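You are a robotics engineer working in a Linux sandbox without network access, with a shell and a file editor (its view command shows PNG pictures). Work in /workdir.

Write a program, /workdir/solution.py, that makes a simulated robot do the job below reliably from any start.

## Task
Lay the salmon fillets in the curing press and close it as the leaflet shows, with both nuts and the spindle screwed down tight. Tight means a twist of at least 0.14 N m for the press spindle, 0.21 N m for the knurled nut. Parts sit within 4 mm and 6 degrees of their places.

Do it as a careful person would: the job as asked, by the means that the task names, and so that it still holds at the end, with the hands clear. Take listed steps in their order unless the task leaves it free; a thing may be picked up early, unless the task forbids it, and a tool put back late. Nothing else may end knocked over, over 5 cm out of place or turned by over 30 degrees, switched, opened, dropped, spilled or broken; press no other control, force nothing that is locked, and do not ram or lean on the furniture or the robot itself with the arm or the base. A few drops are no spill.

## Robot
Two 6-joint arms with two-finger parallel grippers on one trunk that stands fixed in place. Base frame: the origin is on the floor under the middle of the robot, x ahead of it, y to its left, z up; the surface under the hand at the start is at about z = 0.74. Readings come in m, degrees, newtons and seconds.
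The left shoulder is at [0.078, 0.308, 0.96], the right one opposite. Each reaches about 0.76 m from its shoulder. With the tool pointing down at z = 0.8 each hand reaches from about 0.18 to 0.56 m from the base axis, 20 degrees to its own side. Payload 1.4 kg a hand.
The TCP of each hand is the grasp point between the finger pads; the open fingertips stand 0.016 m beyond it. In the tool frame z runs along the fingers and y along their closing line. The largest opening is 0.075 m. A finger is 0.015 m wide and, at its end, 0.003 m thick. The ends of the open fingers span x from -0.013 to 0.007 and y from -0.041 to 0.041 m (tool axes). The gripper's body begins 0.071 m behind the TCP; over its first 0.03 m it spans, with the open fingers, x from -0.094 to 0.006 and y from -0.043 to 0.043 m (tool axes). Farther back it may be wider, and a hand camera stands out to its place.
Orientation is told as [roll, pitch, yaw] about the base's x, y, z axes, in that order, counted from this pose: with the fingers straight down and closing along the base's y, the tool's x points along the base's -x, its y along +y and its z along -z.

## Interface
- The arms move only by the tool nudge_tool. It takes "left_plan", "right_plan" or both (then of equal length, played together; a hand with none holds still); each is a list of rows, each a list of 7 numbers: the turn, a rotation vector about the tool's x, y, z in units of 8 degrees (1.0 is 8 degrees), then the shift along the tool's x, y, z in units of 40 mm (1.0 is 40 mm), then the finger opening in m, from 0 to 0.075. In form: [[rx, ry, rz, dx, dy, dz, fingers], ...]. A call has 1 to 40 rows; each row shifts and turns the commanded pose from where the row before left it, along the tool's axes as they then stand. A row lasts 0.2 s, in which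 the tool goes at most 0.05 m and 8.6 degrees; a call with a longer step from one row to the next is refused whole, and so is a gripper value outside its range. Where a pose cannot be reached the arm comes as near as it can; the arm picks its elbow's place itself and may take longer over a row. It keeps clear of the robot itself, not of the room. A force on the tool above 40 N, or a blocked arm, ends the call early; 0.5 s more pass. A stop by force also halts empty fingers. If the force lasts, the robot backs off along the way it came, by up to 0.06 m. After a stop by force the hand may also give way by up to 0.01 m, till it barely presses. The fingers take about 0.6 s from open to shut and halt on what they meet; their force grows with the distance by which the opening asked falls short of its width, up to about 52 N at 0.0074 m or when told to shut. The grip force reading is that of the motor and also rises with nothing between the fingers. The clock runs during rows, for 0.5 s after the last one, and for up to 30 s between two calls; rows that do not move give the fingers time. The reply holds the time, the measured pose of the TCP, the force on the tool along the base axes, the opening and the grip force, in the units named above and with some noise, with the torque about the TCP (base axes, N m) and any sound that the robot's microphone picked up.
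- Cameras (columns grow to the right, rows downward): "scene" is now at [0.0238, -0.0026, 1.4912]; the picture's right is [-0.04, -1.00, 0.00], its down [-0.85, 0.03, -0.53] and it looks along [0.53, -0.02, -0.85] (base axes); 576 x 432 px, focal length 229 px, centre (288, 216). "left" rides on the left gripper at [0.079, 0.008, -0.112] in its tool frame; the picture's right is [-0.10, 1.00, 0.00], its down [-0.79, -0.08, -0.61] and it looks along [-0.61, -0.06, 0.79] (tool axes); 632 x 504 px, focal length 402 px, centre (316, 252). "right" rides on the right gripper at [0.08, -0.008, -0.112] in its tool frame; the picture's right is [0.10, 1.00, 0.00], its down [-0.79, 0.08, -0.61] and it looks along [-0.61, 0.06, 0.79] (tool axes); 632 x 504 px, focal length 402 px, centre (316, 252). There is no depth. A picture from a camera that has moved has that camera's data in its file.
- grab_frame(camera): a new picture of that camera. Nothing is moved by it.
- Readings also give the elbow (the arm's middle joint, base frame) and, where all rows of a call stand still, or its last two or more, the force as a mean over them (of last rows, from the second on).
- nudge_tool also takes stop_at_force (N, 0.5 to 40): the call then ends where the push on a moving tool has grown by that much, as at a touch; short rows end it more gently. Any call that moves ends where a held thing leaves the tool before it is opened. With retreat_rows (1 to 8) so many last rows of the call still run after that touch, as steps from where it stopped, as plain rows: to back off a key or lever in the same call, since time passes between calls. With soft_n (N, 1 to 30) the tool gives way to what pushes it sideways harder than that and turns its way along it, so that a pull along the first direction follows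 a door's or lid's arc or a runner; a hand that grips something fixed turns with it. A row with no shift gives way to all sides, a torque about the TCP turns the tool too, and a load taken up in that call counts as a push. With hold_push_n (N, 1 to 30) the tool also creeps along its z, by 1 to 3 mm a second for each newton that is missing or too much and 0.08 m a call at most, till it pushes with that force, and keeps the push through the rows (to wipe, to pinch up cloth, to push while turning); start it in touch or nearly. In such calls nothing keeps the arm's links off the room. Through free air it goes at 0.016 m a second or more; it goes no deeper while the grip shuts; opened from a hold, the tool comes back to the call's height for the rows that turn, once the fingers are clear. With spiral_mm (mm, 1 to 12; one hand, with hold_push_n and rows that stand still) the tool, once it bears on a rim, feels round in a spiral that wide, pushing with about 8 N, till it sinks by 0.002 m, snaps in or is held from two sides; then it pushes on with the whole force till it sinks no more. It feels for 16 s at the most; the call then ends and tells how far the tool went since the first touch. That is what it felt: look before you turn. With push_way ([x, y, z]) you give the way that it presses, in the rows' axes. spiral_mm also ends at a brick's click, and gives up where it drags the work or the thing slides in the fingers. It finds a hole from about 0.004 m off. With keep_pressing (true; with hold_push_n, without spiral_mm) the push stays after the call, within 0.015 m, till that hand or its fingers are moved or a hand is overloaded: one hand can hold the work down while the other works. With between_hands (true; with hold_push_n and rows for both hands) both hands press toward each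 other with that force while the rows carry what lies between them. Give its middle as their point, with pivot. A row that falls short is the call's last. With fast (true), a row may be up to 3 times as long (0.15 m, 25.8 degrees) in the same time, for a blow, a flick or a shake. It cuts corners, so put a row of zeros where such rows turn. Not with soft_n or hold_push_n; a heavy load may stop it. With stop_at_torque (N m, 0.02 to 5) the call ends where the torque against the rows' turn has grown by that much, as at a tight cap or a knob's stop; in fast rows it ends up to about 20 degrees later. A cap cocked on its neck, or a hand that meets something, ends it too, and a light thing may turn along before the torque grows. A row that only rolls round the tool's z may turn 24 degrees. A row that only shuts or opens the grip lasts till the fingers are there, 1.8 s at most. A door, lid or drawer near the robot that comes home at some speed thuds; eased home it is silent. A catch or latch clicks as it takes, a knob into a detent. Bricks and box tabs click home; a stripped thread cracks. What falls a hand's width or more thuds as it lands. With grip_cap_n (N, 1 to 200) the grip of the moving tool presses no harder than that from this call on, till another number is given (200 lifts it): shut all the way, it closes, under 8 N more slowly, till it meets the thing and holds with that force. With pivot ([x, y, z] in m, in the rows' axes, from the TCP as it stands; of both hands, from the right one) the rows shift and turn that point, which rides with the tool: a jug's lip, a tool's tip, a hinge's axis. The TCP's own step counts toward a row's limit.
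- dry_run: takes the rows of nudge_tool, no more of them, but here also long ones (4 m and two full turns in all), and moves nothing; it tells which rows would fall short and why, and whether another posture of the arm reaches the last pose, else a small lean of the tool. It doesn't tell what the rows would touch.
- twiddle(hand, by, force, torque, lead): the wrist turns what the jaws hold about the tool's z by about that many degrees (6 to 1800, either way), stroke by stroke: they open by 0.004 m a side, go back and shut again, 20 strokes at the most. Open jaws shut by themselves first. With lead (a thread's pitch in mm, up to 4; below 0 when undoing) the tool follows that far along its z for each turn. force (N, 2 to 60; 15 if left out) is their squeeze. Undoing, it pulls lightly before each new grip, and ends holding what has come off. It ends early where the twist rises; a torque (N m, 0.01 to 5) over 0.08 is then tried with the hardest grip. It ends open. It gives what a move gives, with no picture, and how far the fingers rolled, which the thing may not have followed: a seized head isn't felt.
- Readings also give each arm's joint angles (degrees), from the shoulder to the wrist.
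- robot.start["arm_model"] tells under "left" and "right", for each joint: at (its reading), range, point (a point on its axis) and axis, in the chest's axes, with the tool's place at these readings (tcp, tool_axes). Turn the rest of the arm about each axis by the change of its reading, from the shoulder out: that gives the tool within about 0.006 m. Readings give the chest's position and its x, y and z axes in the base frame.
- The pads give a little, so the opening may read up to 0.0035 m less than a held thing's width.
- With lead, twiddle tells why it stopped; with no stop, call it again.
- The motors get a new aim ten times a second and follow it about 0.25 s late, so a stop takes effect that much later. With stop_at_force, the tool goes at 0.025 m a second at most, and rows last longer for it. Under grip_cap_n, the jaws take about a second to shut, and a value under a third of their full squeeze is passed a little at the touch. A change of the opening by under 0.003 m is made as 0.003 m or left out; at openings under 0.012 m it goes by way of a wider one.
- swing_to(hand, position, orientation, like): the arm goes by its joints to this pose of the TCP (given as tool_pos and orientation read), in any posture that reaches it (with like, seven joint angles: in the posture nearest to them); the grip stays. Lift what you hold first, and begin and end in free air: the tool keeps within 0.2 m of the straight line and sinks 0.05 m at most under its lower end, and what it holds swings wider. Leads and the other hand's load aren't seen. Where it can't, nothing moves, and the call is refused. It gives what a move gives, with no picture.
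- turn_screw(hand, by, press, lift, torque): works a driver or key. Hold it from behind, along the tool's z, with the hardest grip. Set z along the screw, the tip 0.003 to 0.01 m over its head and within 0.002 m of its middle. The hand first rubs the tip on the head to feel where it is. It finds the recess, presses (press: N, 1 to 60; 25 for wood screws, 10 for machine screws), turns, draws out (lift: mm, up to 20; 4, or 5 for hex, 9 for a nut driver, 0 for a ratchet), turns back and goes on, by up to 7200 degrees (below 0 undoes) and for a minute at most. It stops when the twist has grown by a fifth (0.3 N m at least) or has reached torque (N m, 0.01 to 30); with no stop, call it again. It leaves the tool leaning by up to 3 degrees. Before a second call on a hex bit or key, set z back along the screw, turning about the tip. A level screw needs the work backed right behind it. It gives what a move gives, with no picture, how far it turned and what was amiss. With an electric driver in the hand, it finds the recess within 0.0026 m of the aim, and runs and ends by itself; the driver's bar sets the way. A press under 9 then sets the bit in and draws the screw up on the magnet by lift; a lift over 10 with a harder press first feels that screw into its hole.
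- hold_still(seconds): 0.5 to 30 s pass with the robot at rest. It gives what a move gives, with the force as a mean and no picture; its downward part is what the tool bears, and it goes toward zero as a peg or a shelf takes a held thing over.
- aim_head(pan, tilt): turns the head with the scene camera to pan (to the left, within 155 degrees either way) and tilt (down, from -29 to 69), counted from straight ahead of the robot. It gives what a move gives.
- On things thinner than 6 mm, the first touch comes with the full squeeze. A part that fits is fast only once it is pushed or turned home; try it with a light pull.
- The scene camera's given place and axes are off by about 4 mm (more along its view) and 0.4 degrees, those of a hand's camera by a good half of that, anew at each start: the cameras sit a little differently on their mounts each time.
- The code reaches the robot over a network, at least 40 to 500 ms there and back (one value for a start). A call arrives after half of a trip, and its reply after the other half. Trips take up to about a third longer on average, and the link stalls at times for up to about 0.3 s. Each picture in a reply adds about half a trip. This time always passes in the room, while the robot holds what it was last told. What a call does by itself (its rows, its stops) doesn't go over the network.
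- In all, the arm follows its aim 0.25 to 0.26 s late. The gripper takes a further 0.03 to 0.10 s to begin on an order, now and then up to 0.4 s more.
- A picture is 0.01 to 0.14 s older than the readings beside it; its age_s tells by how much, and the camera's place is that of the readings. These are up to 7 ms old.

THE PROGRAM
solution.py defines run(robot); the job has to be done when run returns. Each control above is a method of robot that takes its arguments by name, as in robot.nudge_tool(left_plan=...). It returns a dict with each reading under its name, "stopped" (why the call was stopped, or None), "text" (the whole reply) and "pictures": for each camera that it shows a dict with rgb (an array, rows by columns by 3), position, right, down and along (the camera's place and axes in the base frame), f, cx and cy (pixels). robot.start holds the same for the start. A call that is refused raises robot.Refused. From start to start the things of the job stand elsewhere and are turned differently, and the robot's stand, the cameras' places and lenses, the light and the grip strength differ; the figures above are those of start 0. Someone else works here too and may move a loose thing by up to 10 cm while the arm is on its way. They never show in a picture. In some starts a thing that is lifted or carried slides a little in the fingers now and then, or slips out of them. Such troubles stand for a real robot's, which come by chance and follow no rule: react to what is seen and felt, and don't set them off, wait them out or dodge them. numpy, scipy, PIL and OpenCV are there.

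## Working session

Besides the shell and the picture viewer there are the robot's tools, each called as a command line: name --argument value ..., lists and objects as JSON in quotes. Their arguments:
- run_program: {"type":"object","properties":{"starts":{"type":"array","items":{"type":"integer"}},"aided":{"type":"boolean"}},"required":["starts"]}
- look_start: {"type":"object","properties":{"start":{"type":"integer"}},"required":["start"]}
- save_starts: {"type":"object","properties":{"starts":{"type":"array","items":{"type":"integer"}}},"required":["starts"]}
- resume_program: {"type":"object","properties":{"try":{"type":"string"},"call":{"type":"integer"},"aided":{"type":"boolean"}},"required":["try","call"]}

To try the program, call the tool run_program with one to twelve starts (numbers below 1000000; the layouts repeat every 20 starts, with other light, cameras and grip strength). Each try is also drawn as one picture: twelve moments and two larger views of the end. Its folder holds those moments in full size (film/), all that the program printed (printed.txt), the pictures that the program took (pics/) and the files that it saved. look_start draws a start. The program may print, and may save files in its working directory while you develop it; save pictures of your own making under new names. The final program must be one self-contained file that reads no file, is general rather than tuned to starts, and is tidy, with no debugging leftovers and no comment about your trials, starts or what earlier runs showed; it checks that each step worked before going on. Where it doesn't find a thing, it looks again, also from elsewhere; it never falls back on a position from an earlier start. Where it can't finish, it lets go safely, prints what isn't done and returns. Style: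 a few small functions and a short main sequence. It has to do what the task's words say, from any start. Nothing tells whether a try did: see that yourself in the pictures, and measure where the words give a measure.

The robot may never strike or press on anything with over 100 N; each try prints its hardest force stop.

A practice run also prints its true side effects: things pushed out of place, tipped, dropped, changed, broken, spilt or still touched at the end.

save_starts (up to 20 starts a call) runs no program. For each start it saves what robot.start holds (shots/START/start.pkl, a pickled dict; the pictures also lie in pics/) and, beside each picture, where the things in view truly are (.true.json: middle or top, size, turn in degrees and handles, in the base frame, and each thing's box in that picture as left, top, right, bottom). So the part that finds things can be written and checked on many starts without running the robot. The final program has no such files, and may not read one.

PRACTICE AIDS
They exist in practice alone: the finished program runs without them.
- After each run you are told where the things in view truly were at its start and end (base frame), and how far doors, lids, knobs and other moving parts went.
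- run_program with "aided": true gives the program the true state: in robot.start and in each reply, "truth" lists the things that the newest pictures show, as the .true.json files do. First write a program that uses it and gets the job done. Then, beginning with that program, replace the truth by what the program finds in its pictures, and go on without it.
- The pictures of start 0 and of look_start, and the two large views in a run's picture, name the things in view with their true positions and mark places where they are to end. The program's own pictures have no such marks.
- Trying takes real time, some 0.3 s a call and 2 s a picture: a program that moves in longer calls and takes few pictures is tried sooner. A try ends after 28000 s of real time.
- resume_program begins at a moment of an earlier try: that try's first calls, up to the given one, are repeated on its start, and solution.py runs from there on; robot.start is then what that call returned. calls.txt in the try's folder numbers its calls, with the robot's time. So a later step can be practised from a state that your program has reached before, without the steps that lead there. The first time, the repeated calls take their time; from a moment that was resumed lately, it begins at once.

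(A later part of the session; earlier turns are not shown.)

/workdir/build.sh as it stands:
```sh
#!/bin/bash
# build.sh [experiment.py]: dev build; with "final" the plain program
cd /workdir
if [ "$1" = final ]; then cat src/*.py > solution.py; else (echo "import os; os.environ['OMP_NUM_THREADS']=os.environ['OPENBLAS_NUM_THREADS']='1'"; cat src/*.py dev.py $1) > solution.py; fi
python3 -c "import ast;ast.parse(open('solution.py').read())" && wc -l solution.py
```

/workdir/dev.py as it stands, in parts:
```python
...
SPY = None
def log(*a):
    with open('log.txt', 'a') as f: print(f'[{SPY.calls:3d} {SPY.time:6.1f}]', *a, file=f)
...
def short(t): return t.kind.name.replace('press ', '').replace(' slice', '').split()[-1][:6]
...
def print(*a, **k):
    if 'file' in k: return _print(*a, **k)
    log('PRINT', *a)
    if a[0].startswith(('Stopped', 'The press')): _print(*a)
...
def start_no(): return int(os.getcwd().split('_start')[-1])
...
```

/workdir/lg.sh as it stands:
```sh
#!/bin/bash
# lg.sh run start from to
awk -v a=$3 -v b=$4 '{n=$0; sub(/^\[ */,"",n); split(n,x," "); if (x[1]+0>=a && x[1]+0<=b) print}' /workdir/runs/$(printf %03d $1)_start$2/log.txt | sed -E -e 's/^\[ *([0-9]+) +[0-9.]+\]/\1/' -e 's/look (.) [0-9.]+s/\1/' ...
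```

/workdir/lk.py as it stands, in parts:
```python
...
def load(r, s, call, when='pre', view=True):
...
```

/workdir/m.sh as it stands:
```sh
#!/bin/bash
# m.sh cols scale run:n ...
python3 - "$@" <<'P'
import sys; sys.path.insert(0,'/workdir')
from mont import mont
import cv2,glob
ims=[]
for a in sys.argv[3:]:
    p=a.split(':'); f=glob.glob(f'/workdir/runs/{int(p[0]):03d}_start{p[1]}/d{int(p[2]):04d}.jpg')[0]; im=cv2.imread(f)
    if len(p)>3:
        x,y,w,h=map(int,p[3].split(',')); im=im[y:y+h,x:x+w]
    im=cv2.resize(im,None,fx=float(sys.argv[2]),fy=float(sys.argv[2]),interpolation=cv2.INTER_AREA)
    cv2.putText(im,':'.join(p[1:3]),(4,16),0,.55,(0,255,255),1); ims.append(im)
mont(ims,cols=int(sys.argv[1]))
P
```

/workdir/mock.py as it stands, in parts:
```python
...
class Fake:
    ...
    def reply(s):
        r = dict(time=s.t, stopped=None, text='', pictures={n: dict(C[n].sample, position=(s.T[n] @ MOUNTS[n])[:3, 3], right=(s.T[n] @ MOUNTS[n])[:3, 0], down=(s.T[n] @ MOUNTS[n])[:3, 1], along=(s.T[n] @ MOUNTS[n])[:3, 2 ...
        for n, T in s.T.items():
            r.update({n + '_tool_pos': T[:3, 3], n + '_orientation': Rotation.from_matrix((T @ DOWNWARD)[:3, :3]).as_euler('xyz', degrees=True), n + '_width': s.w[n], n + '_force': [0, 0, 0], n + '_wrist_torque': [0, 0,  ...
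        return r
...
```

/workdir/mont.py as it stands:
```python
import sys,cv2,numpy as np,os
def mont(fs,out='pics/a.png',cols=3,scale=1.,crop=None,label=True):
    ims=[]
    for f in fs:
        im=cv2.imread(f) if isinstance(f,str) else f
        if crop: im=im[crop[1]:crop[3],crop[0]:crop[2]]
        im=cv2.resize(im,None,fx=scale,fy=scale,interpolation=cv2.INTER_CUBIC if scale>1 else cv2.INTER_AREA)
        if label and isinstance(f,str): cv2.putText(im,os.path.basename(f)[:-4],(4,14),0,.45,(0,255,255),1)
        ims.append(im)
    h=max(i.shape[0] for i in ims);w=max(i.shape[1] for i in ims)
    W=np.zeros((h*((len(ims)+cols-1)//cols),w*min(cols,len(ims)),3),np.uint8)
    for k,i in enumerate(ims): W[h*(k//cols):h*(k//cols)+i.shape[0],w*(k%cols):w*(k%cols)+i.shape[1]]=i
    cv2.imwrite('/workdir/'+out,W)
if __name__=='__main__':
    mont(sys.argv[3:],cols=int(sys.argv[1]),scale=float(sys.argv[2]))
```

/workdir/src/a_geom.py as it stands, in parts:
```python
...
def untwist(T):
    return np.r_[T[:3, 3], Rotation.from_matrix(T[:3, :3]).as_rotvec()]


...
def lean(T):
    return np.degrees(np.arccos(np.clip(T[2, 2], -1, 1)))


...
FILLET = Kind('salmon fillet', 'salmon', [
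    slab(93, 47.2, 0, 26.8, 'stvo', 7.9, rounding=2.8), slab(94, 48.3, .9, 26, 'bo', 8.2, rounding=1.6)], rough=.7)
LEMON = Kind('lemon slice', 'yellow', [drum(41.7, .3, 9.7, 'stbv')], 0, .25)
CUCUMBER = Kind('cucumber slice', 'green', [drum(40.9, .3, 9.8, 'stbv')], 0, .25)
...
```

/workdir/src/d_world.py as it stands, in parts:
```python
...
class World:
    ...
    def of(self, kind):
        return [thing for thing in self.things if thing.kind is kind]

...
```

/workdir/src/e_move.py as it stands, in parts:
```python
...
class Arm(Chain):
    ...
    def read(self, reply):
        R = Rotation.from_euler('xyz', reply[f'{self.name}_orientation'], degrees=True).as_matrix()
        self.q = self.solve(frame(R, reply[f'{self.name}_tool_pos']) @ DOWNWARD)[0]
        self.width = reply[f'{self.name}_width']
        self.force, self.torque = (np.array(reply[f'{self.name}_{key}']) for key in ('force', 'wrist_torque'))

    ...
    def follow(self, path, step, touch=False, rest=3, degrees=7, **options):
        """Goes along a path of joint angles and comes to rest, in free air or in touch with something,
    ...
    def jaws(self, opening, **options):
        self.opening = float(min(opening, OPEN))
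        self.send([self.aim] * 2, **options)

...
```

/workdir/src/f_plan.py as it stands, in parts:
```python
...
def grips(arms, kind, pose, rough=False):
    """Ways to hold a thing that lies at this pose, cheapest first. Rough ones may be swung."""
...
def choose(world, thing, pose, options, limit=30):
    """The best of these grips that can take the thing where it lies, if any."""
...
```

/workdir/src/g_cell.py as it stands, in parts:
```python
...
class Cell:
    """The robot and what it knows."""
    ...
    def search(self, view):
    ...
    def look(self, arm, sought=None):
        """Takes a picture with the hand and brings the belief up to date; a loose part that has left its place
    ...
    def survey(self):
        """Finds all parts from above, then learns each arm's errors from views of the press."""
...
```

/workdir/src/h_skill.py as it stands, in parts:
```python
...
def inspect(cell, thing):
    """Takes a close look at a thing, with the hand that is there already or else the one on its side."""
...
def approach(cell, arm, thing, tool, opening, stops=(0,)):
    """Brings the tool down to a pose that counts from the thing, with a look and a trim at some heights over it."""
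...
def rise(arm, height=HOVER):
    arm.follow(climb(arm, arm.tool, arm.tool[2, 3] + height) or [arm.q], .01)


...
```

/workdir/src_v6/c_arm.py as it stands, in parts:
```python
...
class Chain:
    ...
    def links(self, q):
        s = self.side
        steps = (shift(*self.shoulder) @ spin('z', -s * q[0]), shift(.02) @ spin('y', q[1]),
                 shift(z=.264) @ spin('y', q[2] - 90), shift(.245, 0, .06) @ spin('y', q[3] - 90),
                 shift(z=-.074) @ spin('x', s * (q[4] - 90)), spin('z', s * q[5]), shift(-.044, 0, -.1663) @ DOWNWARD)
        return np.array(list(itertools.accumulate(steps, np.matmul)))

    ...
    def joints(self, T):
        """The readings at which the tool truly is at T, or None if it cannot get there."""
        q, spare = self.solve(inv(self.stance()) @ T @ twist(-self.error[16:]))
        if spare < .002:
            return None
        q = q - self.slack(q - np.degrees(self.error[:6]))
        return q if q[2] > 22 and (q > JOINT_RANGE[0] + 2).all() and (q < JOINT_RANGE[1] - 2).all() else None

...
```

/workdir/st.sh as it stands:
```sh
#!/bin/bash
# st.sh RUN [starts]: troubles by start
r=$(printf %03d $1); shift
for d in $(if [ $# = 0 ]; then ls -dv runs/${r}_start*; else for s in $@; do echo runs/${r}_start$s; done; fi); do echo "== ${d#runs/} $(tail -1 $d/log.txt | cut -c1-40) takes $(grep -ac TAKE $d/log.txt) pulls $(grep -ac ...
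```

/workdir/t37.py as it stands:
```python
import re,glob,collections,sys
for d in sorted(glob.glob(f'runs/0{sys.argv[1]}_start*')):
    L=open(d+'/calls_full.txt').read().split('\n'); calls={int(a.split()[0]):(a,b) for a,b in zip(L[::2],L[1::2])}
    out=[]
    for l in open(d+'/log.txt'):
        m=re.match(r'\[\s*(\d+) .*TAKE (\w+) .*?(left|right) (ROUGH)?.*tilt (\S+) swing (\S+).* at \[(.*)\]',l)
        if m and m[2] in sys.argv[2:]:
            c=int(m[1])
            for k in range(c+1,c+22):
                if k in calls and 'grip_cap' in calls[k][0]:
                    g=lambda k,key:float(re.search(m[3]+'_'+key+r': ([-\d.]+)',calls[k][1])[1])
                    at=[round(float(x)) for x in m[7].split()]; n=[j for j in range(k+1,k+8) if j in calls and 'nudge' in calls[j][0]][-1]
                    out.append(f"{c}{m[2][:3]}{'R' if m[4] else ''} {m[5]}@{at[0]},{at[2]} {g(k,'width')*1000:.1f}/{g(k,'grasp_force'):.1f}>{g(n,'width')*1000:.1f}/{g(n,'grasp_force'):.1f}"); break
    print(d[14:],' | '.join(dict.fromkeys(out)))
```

View /workdir/pics/a.png

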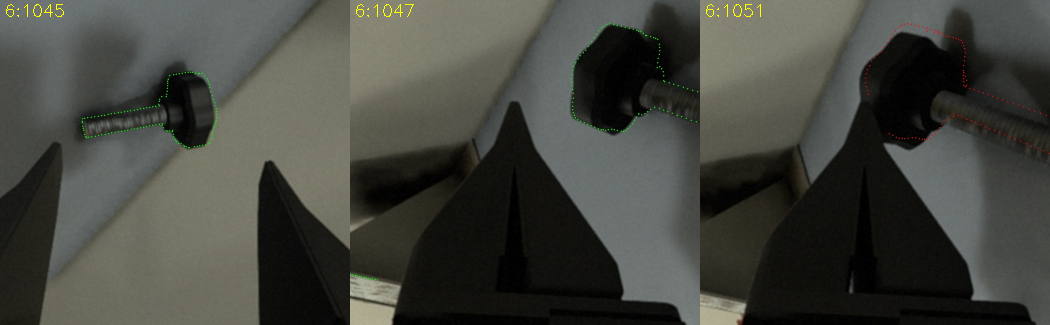

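```bash
cd /workdir && ./lg.sh 26 10 1056 1145 | grep -v trim
```

```text
1056 l w44.2 spindl -1.00 err[1 -3 -4] tilt 3/5 inhand [-55.4 -0.3 47.4] off [0.9 -6.7 16.9] turn 29.6 lean 2.7
1058 r w47.3 spindl 0.91 err[0 -2 -4] tilt 2/4 inhand [-56.1 -0.3 46.4] off [-1 -5.6 16.9] turn 29.7 lean 2.2
1059 l w44.2 spindl -1.00 err[1 -2 -4] tilt 2/4 inhand [-56.1 -0.3 46.4] off [-1 -5.6 16.9] turn 29.7 lean 2.2
1061 ! nudge_tool heard: thud
1063 l w44.2 spindl -1.00 err[135 -27 128] tilt 0/180 off [-1 -5.6 -0 ] turn 29.7 lean 0.1
1063 view r spindl dist 0.28 az -108 el 52 3s
1065 r w74.9 spindl 0.13 err[134 -26 128] tilt 0/180 off [-0.6 -5.2 -0 ] turn 29.7 lean 0.1 | low: spindl0.1 cap0.5
1065 PRINT press spindle: the press spindle is not where it was
1067 view l spindl dist 0.27 az -175 el 59 2s
1069 l w74.9 spindl 0.54 err[20 6 -21] tilt 74/180 | low: spindl0.5 cap0.4
1069 TAKE spindl [402.7 97.2 745.8] left cost 0.9 tilt 20 swing -0 open 69 at [0.2 -0 67.6]
1071 l w68.9 spindl 0.64 err[21 6 -28] tilt 81/180
1071 PRINT press spindle: the press spindle has moved
1071 view l spindl dist 0.28 az -177 el 36 2s
1073 l w74.9 spindl 0.51 err[21 6 -28] tilt 81/180 | low: spindl0.5 fillet0.5
1073 TAKE spindl [404.2 95.7 743 ] left cost 0.9 tilt 20 swing 0 open 69 at [-10 1.7 69.2]
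1075 l w68.9 spindl 0.66 err[21 6 -29] tilt 81/180
1077 l w68.9 spindl 0.51 err[24 6 -29] tilt 81/180 | low: spindl0.5
1081 l w9.1 spindl 0.25 err[10 2 -28] tilt 81/179 inhand [-51.4 0 53.6] | low: rack0.4 spindl0.2
1081 PRINT press spindle: the press spindle is not in the hand as it should be
1082 l w9.1 spindl 0.29 err[10 2 -28] tilt 81/179 inhand [-51.4 0 53.6] | low: rack0.4 spindl0.3
1085 view r spindl dist 0.27 az -135 el 46 2s
1087 r w74.9 spindl 0.65 err[223 -496 -242] tilt 74/169 | low: fillet0.3 fillet0.5
1087 PULL spindl [447.1 33.3 774.4] left catch [444 -31.8 832.2] q [45.4 41.6 83.7 28.1 93.2 -41 ] legs [-96.2 -71.7] 39s
1090 ! nudge_tool stopped in row 4 (left hand): the force on the tool passed its limit at 49 N (the readings are from after the stop); the commanded pose is now the measu
1090 PRINT press spindle: the left arm was stopped: stopped in row 4 (left hand): the force on the tool passed its limit at 49 N (the readings are from after the stop); t
1090 view l spindl dist 0.24 az 154 el 53 2s
1091 ! nudge_tool heard: thud
1093 l w74.9 spindl 0.66 err[78 51 7] tilt 73/180 | low: fillet0.5
1093 PULL spindl [445.8 32.9 773.1] left catch [441.1 -24.7 830.6] q [43 30 113.5 -6.8 110.2 65 ] legs [-96.3 -71.6] 40s
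1097 l w0.0 spindl 0.44 err[78 51 7] tilt 73/180 | low: spindl0.4 collar0.4
1097 PRINT press spindle: the press spindle is not where it was
1100 view r spindl dist 0.28 az -177 el 59 2s
1102 r w74.9 spindl 0.66 err[20 1 -20] tilt 73/180
1102 TAKE spindl [433.9 -47 746.3] left cost 0.8 tilt 20 swing 0 open 69 at [1.7 -0.3 67.2]
1106 l w69.4 spindl 0.57 err[20 0 -22] tilt 74/180 | low: fillet0.5
1109 l w69.4 spindl 0.61 err[20 0 -22] tilt 74/180
1112 l w9.6 spindl 0.51 err[15 0 -21] tilt 73/177 inhand [-56.8 0 50.3] | low: spindl0.5 beam0.2
1112 PRINT press spindle: the press spindle is not in the hand as it should be
1113 l w9.6 spindl 0.58 err[16 1 -21] tilt 73/177 inhand [-57.2 0.1 50.6]
1116 BASE MOVED nudge_tool (0.482, 0.062, 0.822, -89.0)
1117 view r spindl dist 0.27 az 168 el 47 2s
1119 r w74.9 spindl 0.68 err[240 -541 -244] tilt 74/172 | low: rack0.5 sachet0.4
1119 PULL spindl [479.4 -86.3 774.1] right catch [449.1 -40.2 828.9] q [34.9 25.4 126.8 -25.6 90.5 5.2] legs [-118.8 -16.9] 28s
1123 r w0.0 spindl 0.48 err[238 -542 -244] tilt 74/172 | low: spindl0.5 lemon0.5 fillet0.5
1125 r w0.0 spindl 0.48 err[238 -543 -244] tilt 74/172 | low: spindl0.5
1130 view r spindl dist 0.27 az -161 el 29 2s
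1132 r w74.9 spindl 0.63 err[236 -486 -240] tilt 74/173 | low: board0.4
1132 PULL spindl [481 39.8 778.6] left catch [450.1 -14.4 834.6] q [48.9 35.5 102.5 1.2 115.6 -18.4] legs [-78.1 -17.2] 18s
1136 l w9.4 spindl 0.63 err[-20 44 -141] tilt 74/134 | low: nut0.5
1139 BASE MOVED nudge_tool (0.481, 0.061, 0.822, -90.0)
1139 ! nudge_tool stopped in row 4 (left hand): the arm was blocked (hand on something outside); the commanded pose is now the measured one
1139 PRINT press spindle: the left arm was stopped: stopped in row 4 (left hand): the arm was blocked (hand on something outside); the commanded pose is now the measured 
1139 view l spindl dist 0.28 az -149 el 29 3s
1141 ! nudge_tool heard: thud, thud, thud, thud
1143 l w74.9 spindl 1.00 err[1540 -526 718] tilt 75/180
1143 PRINT press spindle: the press spindle has moved
1143 view l spindl dist 0.40 az 100 el 53 2s
```

```bash
cd /workdir && ./lg.sh 26 13 1108 1160 | grep -v trim
```

```text
1109 SNAP tight
1110 view r spindl dist 0.25 az 136 el 23 2s
1112 r w74.9 spindl 0.81 err[0 -1 -1] tilt 74/74
1112 TAKE spindl [707.5 -330.4 745.2] right ROUGH cost 9.9 tilt 54 swing 42 open 68 at [-0 0 67.7]
1114 r w67.9 spindl 0.55 err[0 -1 -1] tilt 74/74 | low: spindl0.5
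1117 r w67.9 spindl 0.55 err[0 -1 -1] tilt 74/74
1121 r w67.9 spindl 0.55 err[0 -1 -1] tilt 74/74 | low: spindl0.5
1126 r w16.0 spindl 0.28 err[-17 29 -6] tilt 75/89 inhand [63.4 -4.2 -35.3] | low: spindl0.3
1126 PRINT press spindle: the press spindle is not in the hand as it should be
1127 r w16.0 spindl 0.28 err[-17 29 -6] tilt 75/89 inhand [63.4 -4.2 -35.3] | low: spindl0.3
1130 view l spindl dist 0.27 az 141 el 61 2s
1133 l w75.0 spindl 0.38 err[250 593 -223] tilt 73/90 | low: dish0.4 spindl0.4
1133 PRINT press spindle: the press spindle is not where it was
1136 view l spindl dist 0.27 az 141 el 61 2s
1139 l w75.0 spindl 0.42 err[249 592 -223] tilt 73/90 | low: dish0.4 spindl0.4
1139 PRINT press spindle: the press spindle is not where it was
1141 view l spindl dist 0.27 az 141 el 61 2s
1144 l w75.0 spindl 0.44 err[249 592 -223] tilt 73/90 | low: dish0.4 spindl0.4
1144 PRINT press spindle: the press spindle is not where it was
1146 view r spindl dist 0.28 az -101 el 38 2s
1147 ! nudge_tool heard: thud, thud, thud
1148 r w74.7 spindl 0.45 err[-7 659 791] tilt 74/73 | low: dish0.5 spindl0.4 collar0.5
1148 PRINT press spindle: the press spindle is not where it was
1150 view l spindl dist 0.27 az 144 el 39 2s
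1152 l w75.0 spindl 0.37 | low: dish0.4 spindl0.4
1152 PRINT press spindle: the press spindle is not where it was
1154 view l spindl dist 0.27 az 144 el 39 2s
1156 l w75.0 spindl 0.44 | low: dish0.5 spindl0.4
1156 PRINT press spindle: the press spindle is not where it was
1158 view l spindl dist 0.27 az 154 el 30 2s
1160 l w75.0 spindl 0.46 | low: spindl0.5
1160 PULL spindl [444.9 61.8 770 ] right catch [417.8 126.8 827.9] q [53.4 57.7 55.7 40.6 90.9 -44.6] legs [-71 36.9] 32s
```

```bash
cd /workdir && ./lg.sh 26 10 1005 1056 | cut -c1-150; for s in 4 7 8 11 12 15 17; do echo "== $s"; grep -a -E "TAKE spindl|PULL spindl" runs/026_start$s/log.txt | cut -c1-140 | head -5; done
```

```text
1005 l w44.5 nut 0.97 off [-0.3 1 -6.1] turn -0.5 lean 0.3
1007 swing 0 -37 at [-6 0 0] az 2.1 F [-1.5 -1.2 0.3] Mz 0.376 (0.38) w29.1 
1011 l w44.2 nut 0.97 off [-0.3 1 -6.1] turn 0.1 lean 0.3
1013 swing 0 -37 at [-5.4 0.3 0.2] az 2.1 F [3.7 -3.2 1.5] Mz 0.453 (0.42) w29.1 
1017 l w44.2 nut 0.95 off [-0.3 1 -6.2] turn -0.1 lean 0.3
1019 SNAP tight
1020 view r spindl dist 0.28 az -162 el 37 2s
1022 r w74.9 spindl 1.00 err[4 3 -1] tilt 75/74 | low: rack0.3
1022 TAKE spindl [500.4 -396.4 745.5] right cost 0.9 tilt 20 swing 0 open 69 at [-1.3 0.7 68.1]
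1024 r w68.9 spindl 0.84 err[3 2 -1] tilt 75/74
1026 trim [-2.1 -3.6 -1 ]4.5 -> [-0.8 -1.5 -0.4]2.0 2 calls
1028 r w68.9 spindl 0.87 err[3 2 -1] tilt 75/74
1030 trim [-2.3 -2.4 -0.2]3.5 -> [-0.6 -1.4 -0.1]1.7 2 calls
1033 r w47.3 spindl 0.86 err[3 2 -0] tilt 74/74 inhand [-54.4 -0.1 48.4]
1037 r w47.3 spindl 0.83 err[-1 -1 -3] tilt 1/3 inhand [-54.4 -0.1 48.5] off [0.5 3 30.8] turn -29.4 lean 0.7
1037 NO VIEW
1038 r w47.3 spindl 0.83 err[-0 -1 -3] tilt 0/3 inhand [-54.3 -0.2 48.7] off [0.5 2.7 30.8] turn -29.3 lean 0.5 | low: cap0.5
1039 l w44.2 spindl -1.00 err[-0 -1 -3] tilt 0/3 inhand [-54.3 -0.2 48.7] off [0.5 2.7 30.8] turn -29.3 lean 0.5
1041 trim [2.7 -0.3 4.2]3.7 -> [0.3 -0.4 0.9]0.8 2 calls
1043 r w47.3 spindl 0.86 err[-1 -3 -4] tilt 1/5 inhand [-54.1 -0.2 48.9] off [0.5 -0.7 27.1] turn -29.9 lean 0.6
1044 l w44.2 spindl -1.00 err[-1 -3 -4] tilt 1/5 inhand [-54.1 -0.2 48.9] off [0.5 -0.7 27.1] turn -29.9 lean 0.6
1047 trim [-0.6 -0.5 -2.1]1.4 -> [-0.4 -0.4 -0.6]0.7 3 calls
1048 creep [-0.4 -0.4 -11.6] went [1.8 -1.2 -8.5] F [0.9 2.6 -0.2] -> [3.6 8.6 0.7]
1049 r w47.3 spindl 0.85 err[-1 -2 -3] tilt 1/3 inhand [-54.2 -0.2 48.8] off [-0.7 -1.5 16.8] turn -29.9 lean 0.8
1050 l w44.2 spindl -1.00 err[-1 -2 -3] tilt 1/3 inhand [-54.2 -0.2 48.8] off [-0.7 -1.5 16.8] turn -29.9 lean 0.8
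1052 r w47.3 spindl 0.85 err[1 -3 -4] tilt 3/5 inhand [-54.7 -0.2 48.2] off [-0.7 -5.4 16.8] turn 29.6 lean 2.9
1053 l w44.2 spindl -1.00 err[1 -3 -4] tilt 3/5 inhand [-54.7 -0.2 48.2] off [-0.7 -5.4 16.8] turn 29.6 lean 2.9
1055 r w47.3 spindl 0.86 err[1 -3 -4] tilt 3/5 inhand [-55.4 -0.3 47.4] off [0.9 -6.7 16.9] turn 29.6 lean 2.7
1056 l w44.2 spindl -1.00 err[1 -3 -4] tilt 3/5 inhand [-55.4 -0.3 47.4] off [0.9 -6.7 16.9] turn 29.6 lean 2.7
== 4
[1089 2103.3] TAKE spindl [ 688.6 -271.5  744.6] right ROUGH cost 2.1 tilt 54 swing -0 open 69 at [-0.2 -0.1 67.8]
[1111 2143.5] TAKE spindl [287.8 -39.3 745.7] right  cost 0.0 tilt 0 swing 0 open 69 at [-0.4 -0.2 67.8]
== 7
[913 1758.3] TAKE spindl [ 707.1 -270.3  744.7] right  cost 1.4 tilt 38 swing -0 open 69 at [-0.9  0.6 68. ]
== 8
[1028 1816.8] TAKE spindl [ 637.3 -108.8  744.7] right ROUGH cost 1.3 tilt 50 swing 0 open 69 at [ 0.1  0.  67.7]
[1050 1855.4] TAKE spindl [308.6 -54.5 745.4] right  cost 0.0 tilt -0 swing 0 open 69 at [ 1.6  1.  67.2]
== 11
== 12
== 15
[875 1814.0] TAKE spindl [ 448.4 -233.3  745.7] right  cost 0.0 tilt -0 swing -0 open 69 at [-0.7  0.1 67.9]
== 17
```

```bash
cd /workdir && ./st.sh 26 17 7; ./lg.sh 26 7 376 410 | grep -v trim | cut -c1-150
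```

```text
== 026_start17 [624 1408.2] END cpu 346 takes 17 pulls 6
 270: salmon fillet is not where it was; 306: salmon fillet has shifted in the hand; 447: juniper sachet has moved x6; 461: juniper sachet is not where it was x6; 486: juniper sachet is not in the hand as it should be; 576: right arm was stopped: stopped in row 3 (right hand): the force on the tool passed its limi;
== 026_start7 [1107 2134.4] END cpu 281 takes 20 pulls 0
 35: curing dish has moved; 121: salmon fillet has moved; 389: cucumber slice is not in the hand as it should be;
376 SNAP 3 lemon slice
376 view r cucumb dist 0.22 az -166 el 66 2s
380 r w75.0 cucumb 0.99 err[5 -1 -0] tilt 0/0
380 TAKE cucumb [439.5 -449.2 740 ] right cost 1.1 tilt 10 swing 0 open 63 at [0 0 6]
382 r w63.1 cucumb 0.95 err[5 -1 -0] tilt 0/0
386 r w63.1 cucumb 0.91 err[5 -1 -0] tilt 0/0
387 ! nudge_tool stopped in row 2 (right hand): the held thing left the tool; the commanded pose is now the measured one
389 r w39.3 cucumb 0.25 err[3 -1 34] tilt 1/0 inhand [3 -0 19.2] | low: cucumb0.2
389 PRINT cucumber slice: the cucumber slice is not in the hand as it should be
390 r w39.3 cucumb 0.32 err[3 -1 34] tilt 1/0 inhand [3 -0 19.2] | low: cucumb0.3
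393 view r cucumb dist 0.22 az 123 el 66 2s
395 r w75.0 cucumb 0.71 err[4 -2 -0] tilt 0/0
395 TAKE cucumb [439.4 -449.6 740 ] right cost 1.0 tilt 10 swing 0 open 54 at [0 0 6]
397 r w54.0 cucumb 0.69 err[4 -2 -0] tilt 0/0
399 r w54.0 cucumb 0.66 err[4 -2 -0] tilt 0/0
402 r w38.7 cucumb 0.62 err[4 -2 0] tilt 1/0 inhand [4.2 -0.3 19 ]
406 r w38.7 cucumb 0.64 err[1 -1 -0] tilt 0/1 inhand [4.3 -0.2 18.9] off [1.2 0.2 28.7] turn -0.1 lean 0.2
406 view l cucumb dist 0.35 az 107 el 21 1s
408 r w38.7 cucumb 0.65 err[1 -1 -0] tilt 0/1 inhand [4.4 -0.2 18.8] off [1.4 0.3 28.8] turn -0.1 lean 0.1
409 l w74.5 cucumb 0.91 err[1 -1 -0] tilt 0/1 inhand [4.5 -0.1 18.6] off [1.4 0.4 28.9] turn -0.1 lean 0.5
```

```bash
cd /workdir && ./m.sh 4 0.45 26:7:386:350,300,600,550 26:7:389:350,300,600,550 26:7:395:350,200,600,550 26:7:402:350,300,600,550; grep -a -A1 -E "^(387|388|391|400) " runs/026_start7/calls_full.txt | grep -a -o -E "^[0-9]+ nudge.*|right_(width|grasp_force): [^|]*" | paste -sd' '; python3 t37.py 26 lemon cucumber 2>&1 | cut -c1-400 | head -30
```

```text
387 nudge_tool {'right_plan': 2, 'grip_cap_n': 4}  right_width: 0.0351  right_grasp_force: 33.7  388 nudge_tool {'right_plan': 7}  right_width: 0.0393  right_grasp_force: 0.1  391 nudge_tool {'right_plan': 2}  right_width: 0.0009  right_grasp_force: 0.0  400 nudge_tool {'right_plan': 2, 'grip_cap_n': 4}  right_width: 0.0387  right_grasp_force: 4.1 
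10 311lem 20@0,6 39.8/4.6>39.8/4.4 | 360lem 20@0,6 39.8/3.7>40.0/4.4
11 
12 354lem 38@0,6 40.1/4.3>40.1/4.7 | 389lem 38@0,6 40.1/3.8>40.1/3.7
13 275lem 30@0,6 39.3/5.4>39.3/5.3 | 310lem 20@0,6 40.0/5.5>40.0/4.8
14 
15 265lem 10@0,6 39.7/4.9>39.7/5.4 | 269lem 10@0,6 39.7/4.9>39.7/5.4 | 305lem 20@0,6 39.9/4.9>39.9/5.6
16 
17 
4 400lem 20@0,6 40.0/3.8>40.0/3.8 | 436lem 30@0,6 39.4/3.9>39.7/3.9
6 271lem 30@0,6 40.1/3.8>40.1/4.3 | 307lem 38@0,6 40.5/3.1>40.5/2.6
7 309lem 20@0,6 39.8/4.8>39.8/4.6 | 343lem 20@0,6 39.3/6.2>39.3/6.2
8 278lem 30@0,6 60.5/2.6>38.1/0.0 | 295lem 38@0,6 39.9/4.3>39.9/4.6 | 347lem 38@0,6 40.3/3.9>40.3/4.3
```

View /workdir/pics/a.png

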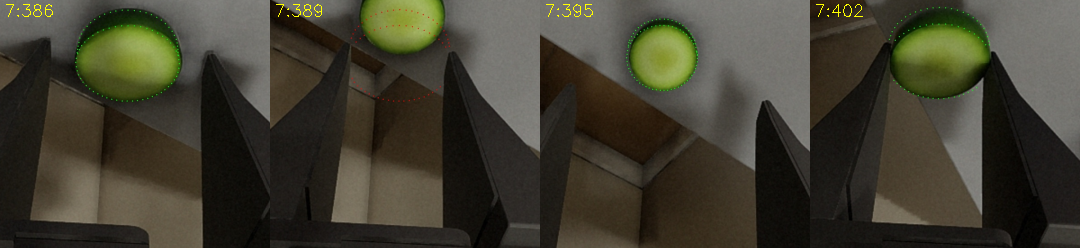

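```bash
cd /workdir && cat > t47.py <<'E'
import sys,re,glob
# every capped closing: before width, after width, force, duration, stopped
rows=[]
for d in sorted(glob.glob('/workdir/runs/0*_start*')):
    r=int(d.split('/')[-1][:3])
    if r<int(sys.argv[1]): continue
    try: L=open(d+'/calls_full.txt',errors='ignore').read().split('\n')
    except: continue
    C=[(L[i],L[i+1]) for i in range(0,len(L)-1,2)]
    takes={int(l[1:].split()[0]):l.split('TAKE ')[1].split()[0] for l in open(d+'/log.txt',errors='ignore') if 'TAKE' in l}
    def g(t,k):
        m=re.search(k+r': ([-\d.]+)',t); return float(m[1]) if m else None
    last=None
    for i,(h,t) in enumerate(C):
        m=re.search(r"'(left|right)_plan'.*'grip_cap_n': ([\d.]+)",h)
        if m and float(m[2])<9:
            a=m[1]; n=int(h.split()[0]); k=takes[max(c for c in takes if c<n)]
            p=[c for c in C[:i] if 'grab' not in c[0]][-1][1]; nx=[c for c in C[i+1:] if 'grab' not in c[0]][0][1]
            tp=g(C[i-1][1],'time')
            rows.append((k,r,d.split('start')[-1],n,g(p,a+'_width')*1e3,g(t,a+'_width')*1e3,g(t,a+'_grasp_force'),g(t,'time')-tp,'STOP' if 'stopped in' in t else '',g(nx,a+'_width')*1e3,g(nx,a+'_grasp_force')))
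for k in sorted({r[0] for r in rows}):
    R=[r for r in rows if r[0]==k]; print(k,len(R))
    odd=[r for r in R if r[8] or r[6]>7.5 or r[10]<2]
    for r in odd: print('   %s %d:%s:%d %.1f -> %.1f %.1fN %.1fs %s -> %.1f %.1fN'%r)
    import numpy as np
    ok=np.array([r[4:8] for r in R if r not in odd]); print('  ok',len(ok),np.percentile(ok,[0,50,100],axis=0).round(1).T.tolist())
E
python3 t47.py 23; grep -a -A1 -E "^387 " runs/026_start7/calls_full.txt | cut -c1-420
```

```text
387 nudge_tool {'right_plan': 2, 'grip_cap_n': 4} 
    time: 703.8 | left_tool_pos: [0.2256, 0.4824, 1.0292] | left_orientation: [-2.2, -9.7, 49.0] | left_force: [-0.2, -1.6, -1.8] | left_mean force: [-1.22, -1.54, -1.77] | left_wrist_torque: [0.02, -0.04, -0.05] | left_width: 0.0745 | left_grasp_force: 0.1 | left_joint angles: [-49.2, -3.9, 0.0, 96.3, 77.9, 87.7, -0.3] | left_elbow: [0.061, 0.301, 1.2231] | right_tool_pos: [0.4257, -0.4493, 0.7583] | right_orientatiTraceback (most recent call last):
  File "/workdir/t47.py", line 20, in <module>
    rows.append((k,r,d.split('start')[-1],n,g(p,a+'_width')*1e3,g(t,a+'_width')*1e3,g(t,a+'_grasp_force'),g(t,'time')-tp,'STOP' if 'stopped in' in t else '',g(nx,a+'_width')*1e3,g(nx,a+'_grasp_force')))
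                                                                                                          ~~~~~~~~~~~^~~
TypeError: unsupported operand type(s) for -: 'float' and 'NoneType'
```

```bash
cd /workdir && sed -i "s/tp=g(C\[i-1\]\[1\],'time')/tp=g(C[i-1][1],'time') or g(p,'time')/" t47.py && python3 t47.py 23
```

```text
cucumb 30
   cucumb 26:12:475 48.1 -> 38.2 0.2N 2.2s  -> 38.2 0.0N
   cucumb 26:7:387 63.1 -> 35.1 33.7N 3.1s STOP -> 39.3 0.1N
  ok 28 [[52.4, 54.0, 63.1], [38.7, 40.1, 41.0], [0.4, 5.2, 7.4], [1.6, 2.4, 3.1]]
fillet 54
   fillet 24:1:435 52.7 -> 45.7 7.9N 1.4s  -> 45.7 8.1N
   fillet 24:1:486 58.7 -> 50.3 5.3N 1.6s  -> 21.7 0.0N
   fillet 24:5:242 69.0 -> 45.8 8.3N 2.7s  -> 45.8 8.4N
   fillet 26:12:130 61.0 -> 44.6 0.1N 2.3s STOP -> 44.8 1.2N
   fillet 26:12:243 69.0 -> 45.4 0.3N 2.2s  -> 45.4 0.1N
   fillet 26:12:266 61.2 -> 46.2 0.1N 1.7s  -> 46.2 0.0N
   fillet 26:4:174 60.0 -> 45.8 9.3N 2.5s  -> 45.8 8.0N
   fillet 26:6:121 61.0 -> 46.4 7.7N 2.2s  -> 46.4 6.6N
   fillet 26:7:210 53.0 -> 45.9 8.1N 2.0s  -> 45.9 8.3N
  ok 45 [[50.8, 62.0, 74.6], [45.6, 46.2, 55.4], [2.7, 5.9, 7.4], [1.4, 2.4, 6.0]]
lemon 28
   lemon 24:0:350 55.5 -> 38.7 9.1N 1.9s  -> 38.5 5.6N
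   lemon 24:2:296 54.0 -> 36.2 15.6N 3.3s  -> 36.2 6.7N
   lemon 26:8:283 63.0 -> 60.5 2.6N 6.2s  -> 38.1 0.1N
  ok 25 [[53.7, 54.1, 65.0], [39.2, 39.8, 40.5], [3.1, 4.3, 6.2], [1.7, 2.3, 3.4]]
sachet 23
   sachet 24:3:233 45.1 -> 21.8 8.7N 2.8s  -> 21.8 8.2N
   sachet 24:5:275 44.1 -> 21.7 8.8N 3.1s  -> 21.7 8.7N
   sachet 26:14:222 35.1 -> 21.6 8.8N 3.1s  -> 21.6 8.3N
   sachet 26:17:200 44.0 -> 21.8 8.4N 2.6s  -> 21.8 8.0N
   sachet 26:8:203 44.1 -> 21.7 9.1N 2.4s  -> 21.7 8.6N
  ok 18 [[27.0, 35.1, 45.1], [17.7, 21.8, 22.3], [3.1, 5.8, 7.0], [1.8, 2.7, 3.7]]
```

```bash
cd /workdir && cat > x12.py <<'E'

def _run(robot):
    cell = Cell(robot); rng = np.random.default_rng(start_no()); out = []
    for arm in cell.arms: arm.follow([arm.joints(arm.home)], .04)
    for arm in cell.arms:
        n = 0
        while n < 120:
            q = rng.uniform([-60, -45, 105, -80, 30, -115], [64, 50, 152, 80, 150, 115]); T = arm.links(q)[6]
            if not (.755 < T[2, 3] < 1.1 and T[0, 3] > .18 and lean(T) > 112): continue
            n += 1; qs = np.linspace(arm.aim, q, 31); P = [arm.links(x)[6] for x in qs]
            rows = [np.r_[np.degrees(x[3:]) / 8, x[:3] / .04, .075].tolist() for x in (untwist(inv(a) @ b) for a, b in zip(P, P[1:]))]
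            try: t = robot.r.dry_run(**{arm.name + '_plan': rows})['text']
            except Exception as e: t = 'ERR ' + str(e)
            out.append((arm.name, qs, t))
    pickle.dump(out, open('dry.pkl', 'wb'))
    arm = cell.arms[0]
    def jaw(w, **k):
        arm.jaws(w, **k); return f"{arm.width * 1000:.1f}/{SPY.reply[arm.name + '_grasp_force']:.1f}"
    log('FREE', *[jaw(w / 1000) for _ in range(5) for w in (54, 39, 63, 45, 39)])
    cell.survey()
    for thing in cell.world.of(LEMON)[:1] + cell.world.of(CUCUMBER)[:1] + cell.world.of(FILLET)[:1]:
        try:
            inspect(cell, thing)
            grip = choose(cell.world, thing, thing.pose, grips(cell.arms, thing.kind, thing.pose))
            if not grip: continue
            arm = grip.arm; approach(cell, arm, thing, grip.tool, grip.opening)
            w = {LEMON: .039, CUCUMBER: .0392, FILLET: .0453}[thing.kind]
            res = []
            for i in range(14):
                res.append(jaw(w)); jaw(grip.opening)
            log('GRIP', short(thing), round(grip.opening * 1000), *res)
            cell.look(arm, thing); rise(arm)
        except Trouble as t: log('T', t)
E
./build.sh x12.py
```

```text
2091 solution.py
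```

run_program --starts '[18,19,7,8,12,14]' --aided true

```text
start 18: the program ran to its end; ended at 72 s after 267 calls; force stops 0; side effects: none; picture: runs/027_start18/film.png
truly, at the start (base frame, m): press base middle [0.457, -0.06, 0.822], turned -90.0 degrees; curing dish middle [0.384, 0.187, 0.758], turned 91.0 degrees; drain rack middle [0.517, 0.215, 0.769], turned -90.0 degrees; salmon fillet middle [0.386, -0.252, 0.761], turned -92.0 degrees; lemon slice middle [0.311, -0.557, 0.745], turned 99.0 degrees; cucumber slice middle [0.535, -0.54, 0.745], turned -65.0 degrees; salmon fillet middle [0.387, -0.327, 0.761], turned -86.0 degrees; lemon slice middle [0.357, -0.421, 0.753], turned 98.0 degrees; cucumber slice middle [0.447, -0.541, 0.745], turned -161.0 degrees; juniper sachet middle [0.339, -0.106, 0.749], turned 15.0 degrees; press plate middle [0.522, -0.315, 0.753], turned -90.0 degrees; thrust cap middle [0.697, -0.256, 0.748], turned -13.0 degrees; press beam middle [0.569, -0.023, 0.75], turned -89.0 degrees; collar middle [0.287, 0.229, 0.744], turned 101.0 degrees; collar middle [0.593, 0.354, 0.744], turned -70.0 degrees; press spindle middle [0.766, -0.122, 0.756], turned 4.0 degrees
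truly, at the end (base frame, m): press base middle [0.457, -0.06, 0.822], turned -90.0 degrees; curing dish middle [0.384, 0.187, 0.758], turned 91.0 degrees; drain rack middle [0.517, 0.215, 0.769], turned -90.0 degrees; salmon fillet middle [0.386, -0.252, 0.761], turned -92.0 degrees; lemon slice middle [0.311, -0.557, 0.745], turned 99.0 degrees; cucumber slice middle [0.535, -0.54, 0.745], turned -65.0 degrees; salmon fillet middle [0.387, -0.327, 0.761], turned -86.0 degrees; lemon slice middle [0.357, -0.421, 0.753], turned 98.0 degrees; cucumber slice middle [0.447, -0.541, 0.745], turned -161.0 degrees; juniper sachet middle [0.339, -0.106, 0.749], turned 15.0 degrees; press plate middle [0.522, -0.315, 0.753], turned -90.0 degrees; thrust cap middle [0.697, -0.256, 0.748], turned -13.0 degrees; press beam middle [0.569, -0.023, 0.75], turned -89.0 degrees; collar middle [0.287, 0.229, 0.744], turned 101.0 degrees; collar middle [0.593, 0.354, 0.744], turned -70.0 degrees; press spindle middle [0.766, -0.122, 0.756], turned 4.0 degrees

start 19: the program ran to its end; ended at 73 s after 267 calls; force stops 0; side effects: none; picture: runs/027_start19/film.png
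truly, at the start (base frame, m): press base middle [0.49, -0.014, 0.822], turned -89.0 degrees; curing dish middle [0.357, 0.286, 0.758], turned -88.0 degrees; drain rack middle [0.516, 0.307, 0.769], turned -91.0 degrees; salmon fillet middle [0.372, -0.215, 0.761], turned -93.0 degrees; lemon slice middle [0.3, -0.356, 0.75], turned -165.0 degrees; cucumber slice middle [0.313, -0.494, 0.745], turned -13.0 degrees; salmon fillet middle [0.407, -0.394, 0.761], turned -40.0 degrees; lemon slice middle [0.506, -0.455, 0.745], turned -46.0 degrees; cucumber slice middle [0.756, -0.367, 0.745], turned 90.0 degrees; juniper sachet middle [0.351, -0.083, 0.749], turned -2.0 degrees; press plate middle [0.522, -0.265, 0.753], turned -90.0 degrees; thrust cap middle [0.437, -0.496, 0.748], turned -69.0 degrees; press beam middle [0.602, -0.01, 0.75], turned -90.0 degrees; collar middle [0.612, 0.38, 0.744], turned 136.0 degrees; collar middle [0.317, 0.027, 0.744], turned -32.0 degrees; press spindle middle [0.611, -0.484, 0.756], turned -81.0 degrees
truly, at the end (base frame, m): press base middle [0.49, -0.014, 0.822], turned -89.0 degrees; curing dish middle [0.357, 0.286, 0.758], turned -88.0 degrees; drain rack middle [0.516, 0.307, 0.769], turned -91.0 degrees; salmon fillet middle [0.372, -0.215, 0.761], turned -93.0 degrees; lemon slice middle [0.3, -0.356, 0.75], turned -165.0 degrees; cucumber slice middle [0.313, -0.494, 0.745], turned -13.0 degrees; salmon fillet middle [0.407, -0.394, 0.761], turned -40.0 degrees; lemon slice middle [0.506, -0.455, 0.745], turned -46.0 degrees; cucumber slice middle [0.756, -0.367, 0.745], turned 90.0 degrees; juniper sachet middle [0.351, -0.083, 0.749], turned -2.0 degrees; press plate middle [0.522, -0.265, 0.753], turned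 -90.0 degrees; thrust cap middle [0.437, -0.496, 0.748], turned -69.0 degrees; press beam middle [0.602, -0.01, 0.75], turned -90.0 degrees; collar middle [0.612, 0.38, 0.744], turned 136.0 degrees; collar middle [0.317, 0.027, 0.744], turned -32.0 degrees; press spindle middle [0.611, -0.484, 0.756], turned -81.0 degrees

start 7: the program ran to its end; ended at 80 s after 267 calls; force stops 0; side effects: none; picture: runs/027_start7/film.png
truly, at the start (base frame, m): press base middle [0.462, 0.049, 0.822], turned -92.0 degrees; curing dish middle [0.358, 0.343, 0.758], turned 79.0 degrees; drain rack middle [0.512, 0.314, 0.769], turned -91.0 degrees; salmon fillet middle [0.359, -0.162, 0.761], turned -91.0 degrees; lemon slice middle [0.312, -0.434, 0.745], turned -110.0 degrees; cucumber slice middle [0.356, -0.365, 0.753], turned 101.0 degrees; salmon fillet middle [0.375, -0.295, 0.761], turned -94.0 degrees; lemon slice middle [0.473, -0.377, 0.745], turned 99.0 degrees; cucumber slice middle [0.427, -0.45, 0.745], turned 114.0 degrees; juniper sachet middle [0.338, 0.056, 0.749], turned 18.0 degrees; press plate middle [0.517, -0.221, 0.753], turned -93.0 degrees; thrust cap middle [0.653, -0.135, 0.748], turned 98.0 degrees; press beam middle [0.691, -0.015, 0.75], turned -158.0 degrees; press spindle middle [0.668, -0.251, 0.756], turned -129.0 degrees; knurled nut middle [0.334, 0.138, 0.748], turned 96.0 degrees; knurled nut middle [0.333, -0.065, 0.748], turned -122.0 degrees
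truly, at the end (base frame, m): press base middle [0.462, 0.049, 0.822], turned -92.0 degrees; curing dish middle [0.358, 0.343, 0.758], turned 79.0 degrees; drain rack middle [0.512, 0.314, 0.769], turned -91.0 degrees; salmon fillet middle [0.359, -0.162, 0.761], turned -91.0 degrees; lemon slice middle [0.312, -0.434, 0.745], turned -110.0 degrees; cucumber slice middle [0.356, -0.365, 0.753], turned 101.0 degrees; salmon fillet middle [0.375, -0.295, 0.761], turned -94.0 degrees; lemon slice middle [0.473, -0.377, 0.745], turned 99.0 degrees; cucumber slice middle [0.427, -0.45, 0.745], turned 114.0 degrees; juniper sachet middle [0.338, 0.056, 0.749], turned 18.0 degrees; press plate middle [0.517, -0.221, 0.753], turned -93.0 degrees; thrust cap middle [0.653, -0.135, 0.748], turned 98.0 degrees; press beam middle [0.691, -0.015, 0.75], turned -158.0 degrees; collar middle [0.507, 0.48, 0.744], turned -174.0 degrees; collar middle [0.582, 0.451, 0.744], turned -48.0 degrees; press spindle middle [0.668, -0.251, 0.756], turned -129.0 degrees

start 8: the program ran to its end; ended at 51 s after 267 calls; force stops 0; side effects: none; picture: runs/027_start8/film.png
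truly, at the start (base frame, m): press base middle [0.513, 0.095, 0.822], turned -87.0 degrees; curing dish middle [0.416, 0.36, 0.758], turned -93.0 degrees; drain rack middle [0.565, 0.36, 0.769], turned -94.0 degrees; salmon fillet middle [0.44, -0.097, 0.761], turned 101.0 degrees; cucumber slice middle [0.387, -0.395, 0.745], turned 90.0 degrees; salmon fillet middle [0.365, -0.228, 0.761], turned -32.0 degrees; lemon slice middle [0.472, -0.345, 0.751], turned 124.0 degrees; cucumber slice middle [0.745, -0.196, 0.745], turned 124.0 degrees; juniper sachet middle [0.368, 0.117, 0.749], turned -168.0 degrees; press plate middle [0.568, -0.152, 0.753], turned -91.0 degrees; press beam middle [0.653, 0.106, 0.75], turned -92.0 degrees; collar middle [0.447, 0.508, 0.744], turned 60.0 degrees; collar middle [0.662, 0.36, 0.744], turned -90.0 degrees; press spindle middle [0.675, -0.106, 0.756], turned 89.0 degrees; knurled nut middle [0.351, 0.213, 0.748], turned -81.0 degrees; knurled nut middle [0.391, -0.024, 0.748], turned -48.0 degrees
truly, at the end (base frame, m): press base middle [0.513, 0.095, 0.822], turned -87.0 degrees; curing dish middle [0.416, 0.36, 0.758], turned -93.0 degrees; drain rack middle [0.565, 0.36, 0.769], turned -94.0 degrees; salmon fillet middle [0.44, -0.097, 0.761], turned 101.0 degrees; lemon slice middle [0.549, -0.3, 0.745], turned 12.0 degrees; cucumber slice middle [0.387, -0.395, 0.745], turned 90.0 degrees; salmon fillet middle [0.365, -0.228, 0.761], turned -32.0 degrees; lemon slice middle [0.472, -0.345, 0.751], turned 124.0 degrees; cucumber slice middle [0.745, -0.196, 0.745], turned 124.0 degrees; juniper sachet middle [0.368, 0.117, 0.749], turned -168.0 degrees; press plate middle [0.568, -0.152, 0.753], turned -91.0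 degrees; thrust cap middle [0.747, -0.278, 0.748], turned 124.0 degrees; press beam middle [0.653, 0.106, 0.75], turned -92.0 degrees; collar middle [0.447, 0.508, 0.744], turned 60.0 degrees; collar middle [0.662, 0.36, 0.744], turned -90.0 degrees; press spindle middle [0.675, -0.106, 0.756], turned 89.0 degrees

start 12: the program ran to its end; ended at 55 s after 267 calls; force stops 0; side effects: none; picture: runs/027_start12/film.png
truly, at the start (base frame, m): press base middle [0.529, 0.063, 0.822], turned -91.0 degrees; curing dish middle [0.418, 0.323, 0.758], turned -101.0 degrees; drain rack middle [0.578, 0.36, 0.769], turned -90.0 degrees; salmon fillet middle [0.345, -0.155, 0.76], turned 11.0 degrees; lemon slice middle [0.463, -0.188, 0.753], turned 168.0 degrees; cucumber slice middle [0.77, -0.151, 0.745], turned 20.0 degrees; salmon fillet middle [0.401, -0.268, 0.761], turned 77.0 degrees; lemon slice middle [0.397, -0.384, 0.753], turned -47.0 degrees; cucumber slice middle [0.719, -0.228, 0.745], turned 108.0 degrees; juniper sachet middle [0.351, 0.039, 0.749], turned -1.0 degrees; press plate middle [0.561, -0.198, 0.753], turned -92.0 degrees; thrust cap middle [0.547, -0.321, 0.748], turned -64.0 degrees; press beam middle [0.657, 0.032, 0.75], turned -89.0 degrees; collar middle [0.635, 0.238, 0.744], turned -106.0 degrees; collar middle [0.664, 0.327, 0.744], turned -87.0 degrees; press spindle middle [0.543, -0.418, 0.756], turned 36.0 degrees
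truly, at the end (base frame, m): press base middle [0.529, 0.063, 0.822], turned -91.0 degrees; curing dish middle [0.418, 0.323, 0.758], turned -101.0 degrees; drain rack middle [0.578, 0.36, 0.769], turned -90.0 degrees; salmon fillet middle [0.345, -0.155, 0.76], turned 11.0 degrees; lemon slice middle [0.463, -0.188, 0.753], turned 168.0 degrees; cucumber slice middle [0.77, -0.151, 0.745], turned 20.0 degrees; salmon fillet middle [0.401, -0.268, 0.761], turned 77.0 degrees; lemon slice middle [0.397, -0.384, 0.753], turned -47.0 degrees; cucumber slice middle [0.719, -0.228, 0.745], turned 108.0 degrees; juniper sachet middle [0.351, 0.039, 0.749], turned -1.0 degrees; press plate middle [0.561, -0.198, 0.753], turned -92.0 degrees; thrust cap middle [0.547, -0.321, 0.748], turned -64.0 degrees; press beam middle [0.657, 0.032, 0.75], turned -89.0 degrees; collar middle [0.635, 0.238, 0.744], turned -106.0 degrees; collar middle [0.664, 0.327, 0.744], turned -87.0 degrees; press spindle middle [0.543, -0.418, 0.756], turned 36.0 degrees

start 14: the program ran to its end; ended at 129 s after 267 calls; force stops 0; side effects: none; picture: runs/027_start14/film.png
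truly, at the start (base frame, m): press base middle [0.457, -0.01, 0.822], turned -90.0 degrees; curing dish middle [0.346, 0.247, 0.758], turned -89.0 degrees; drain rack middle [0.493, 0.267, 0.769], turned -80.0 degrees; salmon fillet middle [0.354, -0.217, 0.761], turned -89.0 degrees; lemon slice middle [0.336, -0.491, 0.745], turned 21.0 degrees; cucumber slice middle [0.392, -0.354, 0.753], turned -86.0 degrees; salmon fillet middle [0.359, -0.292, 0.761], turned -83.0 degrees; lemon slice middle [0.298, -0.372, 0.752], turned -108.0 degrees; cucumber slice middle [0.396, -0.41, 0.753], turned -46.0 degrees; juniper sachet middle [0.324, 0.0, 0.749], turned 83.0 degrees; press plate middle [0.504, -0.259, 0.753], turned -94.0 degrees; thrust cap middle [0.49, -0.447, 0.748], turned 156.0 degrees; press beam middle [0.698, -0.19, 0.75], turned -89.0 degrees; collar middle [0.536, 0.428, 0.744], turned -161.0 degrees; collar middle [0.583, 0.093, 0.744], turned -20.0 degrees; knurled nut middle [0.327, 0.096, 0.748], turned -130.0 degrees
truly, at the end (base frame, m): press base middle [0.457, -0.01, 0.822], turned -90.0 degrees; curing dish middle [0.346, 0.247, 0.758], turned -89.0 degrees; drain rack middle [0.493, 0.267, 0.769], turned -80.0 degrees; salmon fillet middle [0.354, -0.217, 0.761], turned -89.0 degrees; lemon slice middle [0.336, -0.491, 0.745], turned 21.0 degrees; cucumber slice middle [0.392, -0.354, 0.753], turned -86.0 degrees; salmon fillet middle [0.359, -0.292, 0.761], turned -83.0 degrees; lemon slice middle [0.298, -0.372, 0.752], turned -108.0 degrees; cucumber slice middle [0.396, -0.41, 0.753], turned -46.0 degrees; juniper sachet middle [0.324, 0.0, 0.749], turned 83.0 degrees; press plate middle [0.504, -0.259, 0.753], turned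 -94.0 degrees; thrust cap middle [0.49, -0.447, 0.748], turned 156.0 degrees; press beam middle [0.698, -0.19, 0.75], turned -89.0 degrees; collar middle [0.536, 0.428, 0.744], turned -161.0 degrees; collar middle [0.583, 0.093, 0.744], turned -20.0 degrees; press spindle middle [0.685, -0.432, 0.756], turned 146.0 degrees
```

```bash
cd /workdir; tail -n 8 runs/027_start18/log.txt | cut -c1-300; python3 - <<'E'
import pickle,collections,re
o=pickle.load(open('/workdir/runs/027_start18/dry.pkl','rb'))
print(collections.Counter(re.sub(r'[-\d.]+','#',t)[:260] for _,_,t in o).most_common(6))
E
```

```text
[ 27   71.8] FREE 53.9/0.1 39.1/0.0 62.9/0.0 45.0/0.0 39.1/0.2 53.9/0.1 39.1/0.1 62.9/0.0 45.0/0.1 39.1/0.1 53.9/0.1 39.1/0.0 62.9/0.0 45.0/0.1 39.1/0.1 53.9/0.1 39.1/0.0 62.9/0.2 45.0/0.0 39.1/0.1 53.9/0.0 39.1/0.0 62.9/0.1 45.0/0.1 39.1/0.2
[ 27   71.8] END cpu 2
[('every row is in reach', 232), ("left hand would fall short: row # (row #: the arm would meet the robot's body; short by # m and # degrees; no clear posture reaches the last pose from here; it does with the tool turned by [#, #, #] degrees about the base axes)", 3), ("right hand would fall short: row # (row #: the arm would meet the robot's body; short by # m and # degrees; no clear posture reaches the last pose from here; it does with the tool turned by [#, #, #] degrees about the base axes)", 2), ("left hand would fall short: row #, #, #, #, #, #, # (row #: the arm would meet the robot's body; short by # m and # degrees; no clear posture reaches the last pose from here)", 1), ("right hand would fall short: row #, #, # (row #: the arm would meet the robot's body; short by # m and # degrees; no clear posture reaches the last pose from here; it does with the tool turned by [#, #, #] degrees about the base axes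)", 1), ("right hand would fall short: row #, #, #, # (row #: the arm would meet the robot's body; short by # m and # degrees; no clear posture reaches the last pose from here; it does with the tool turned by [#, #, #] degrees about the base axes)", 1)]
```

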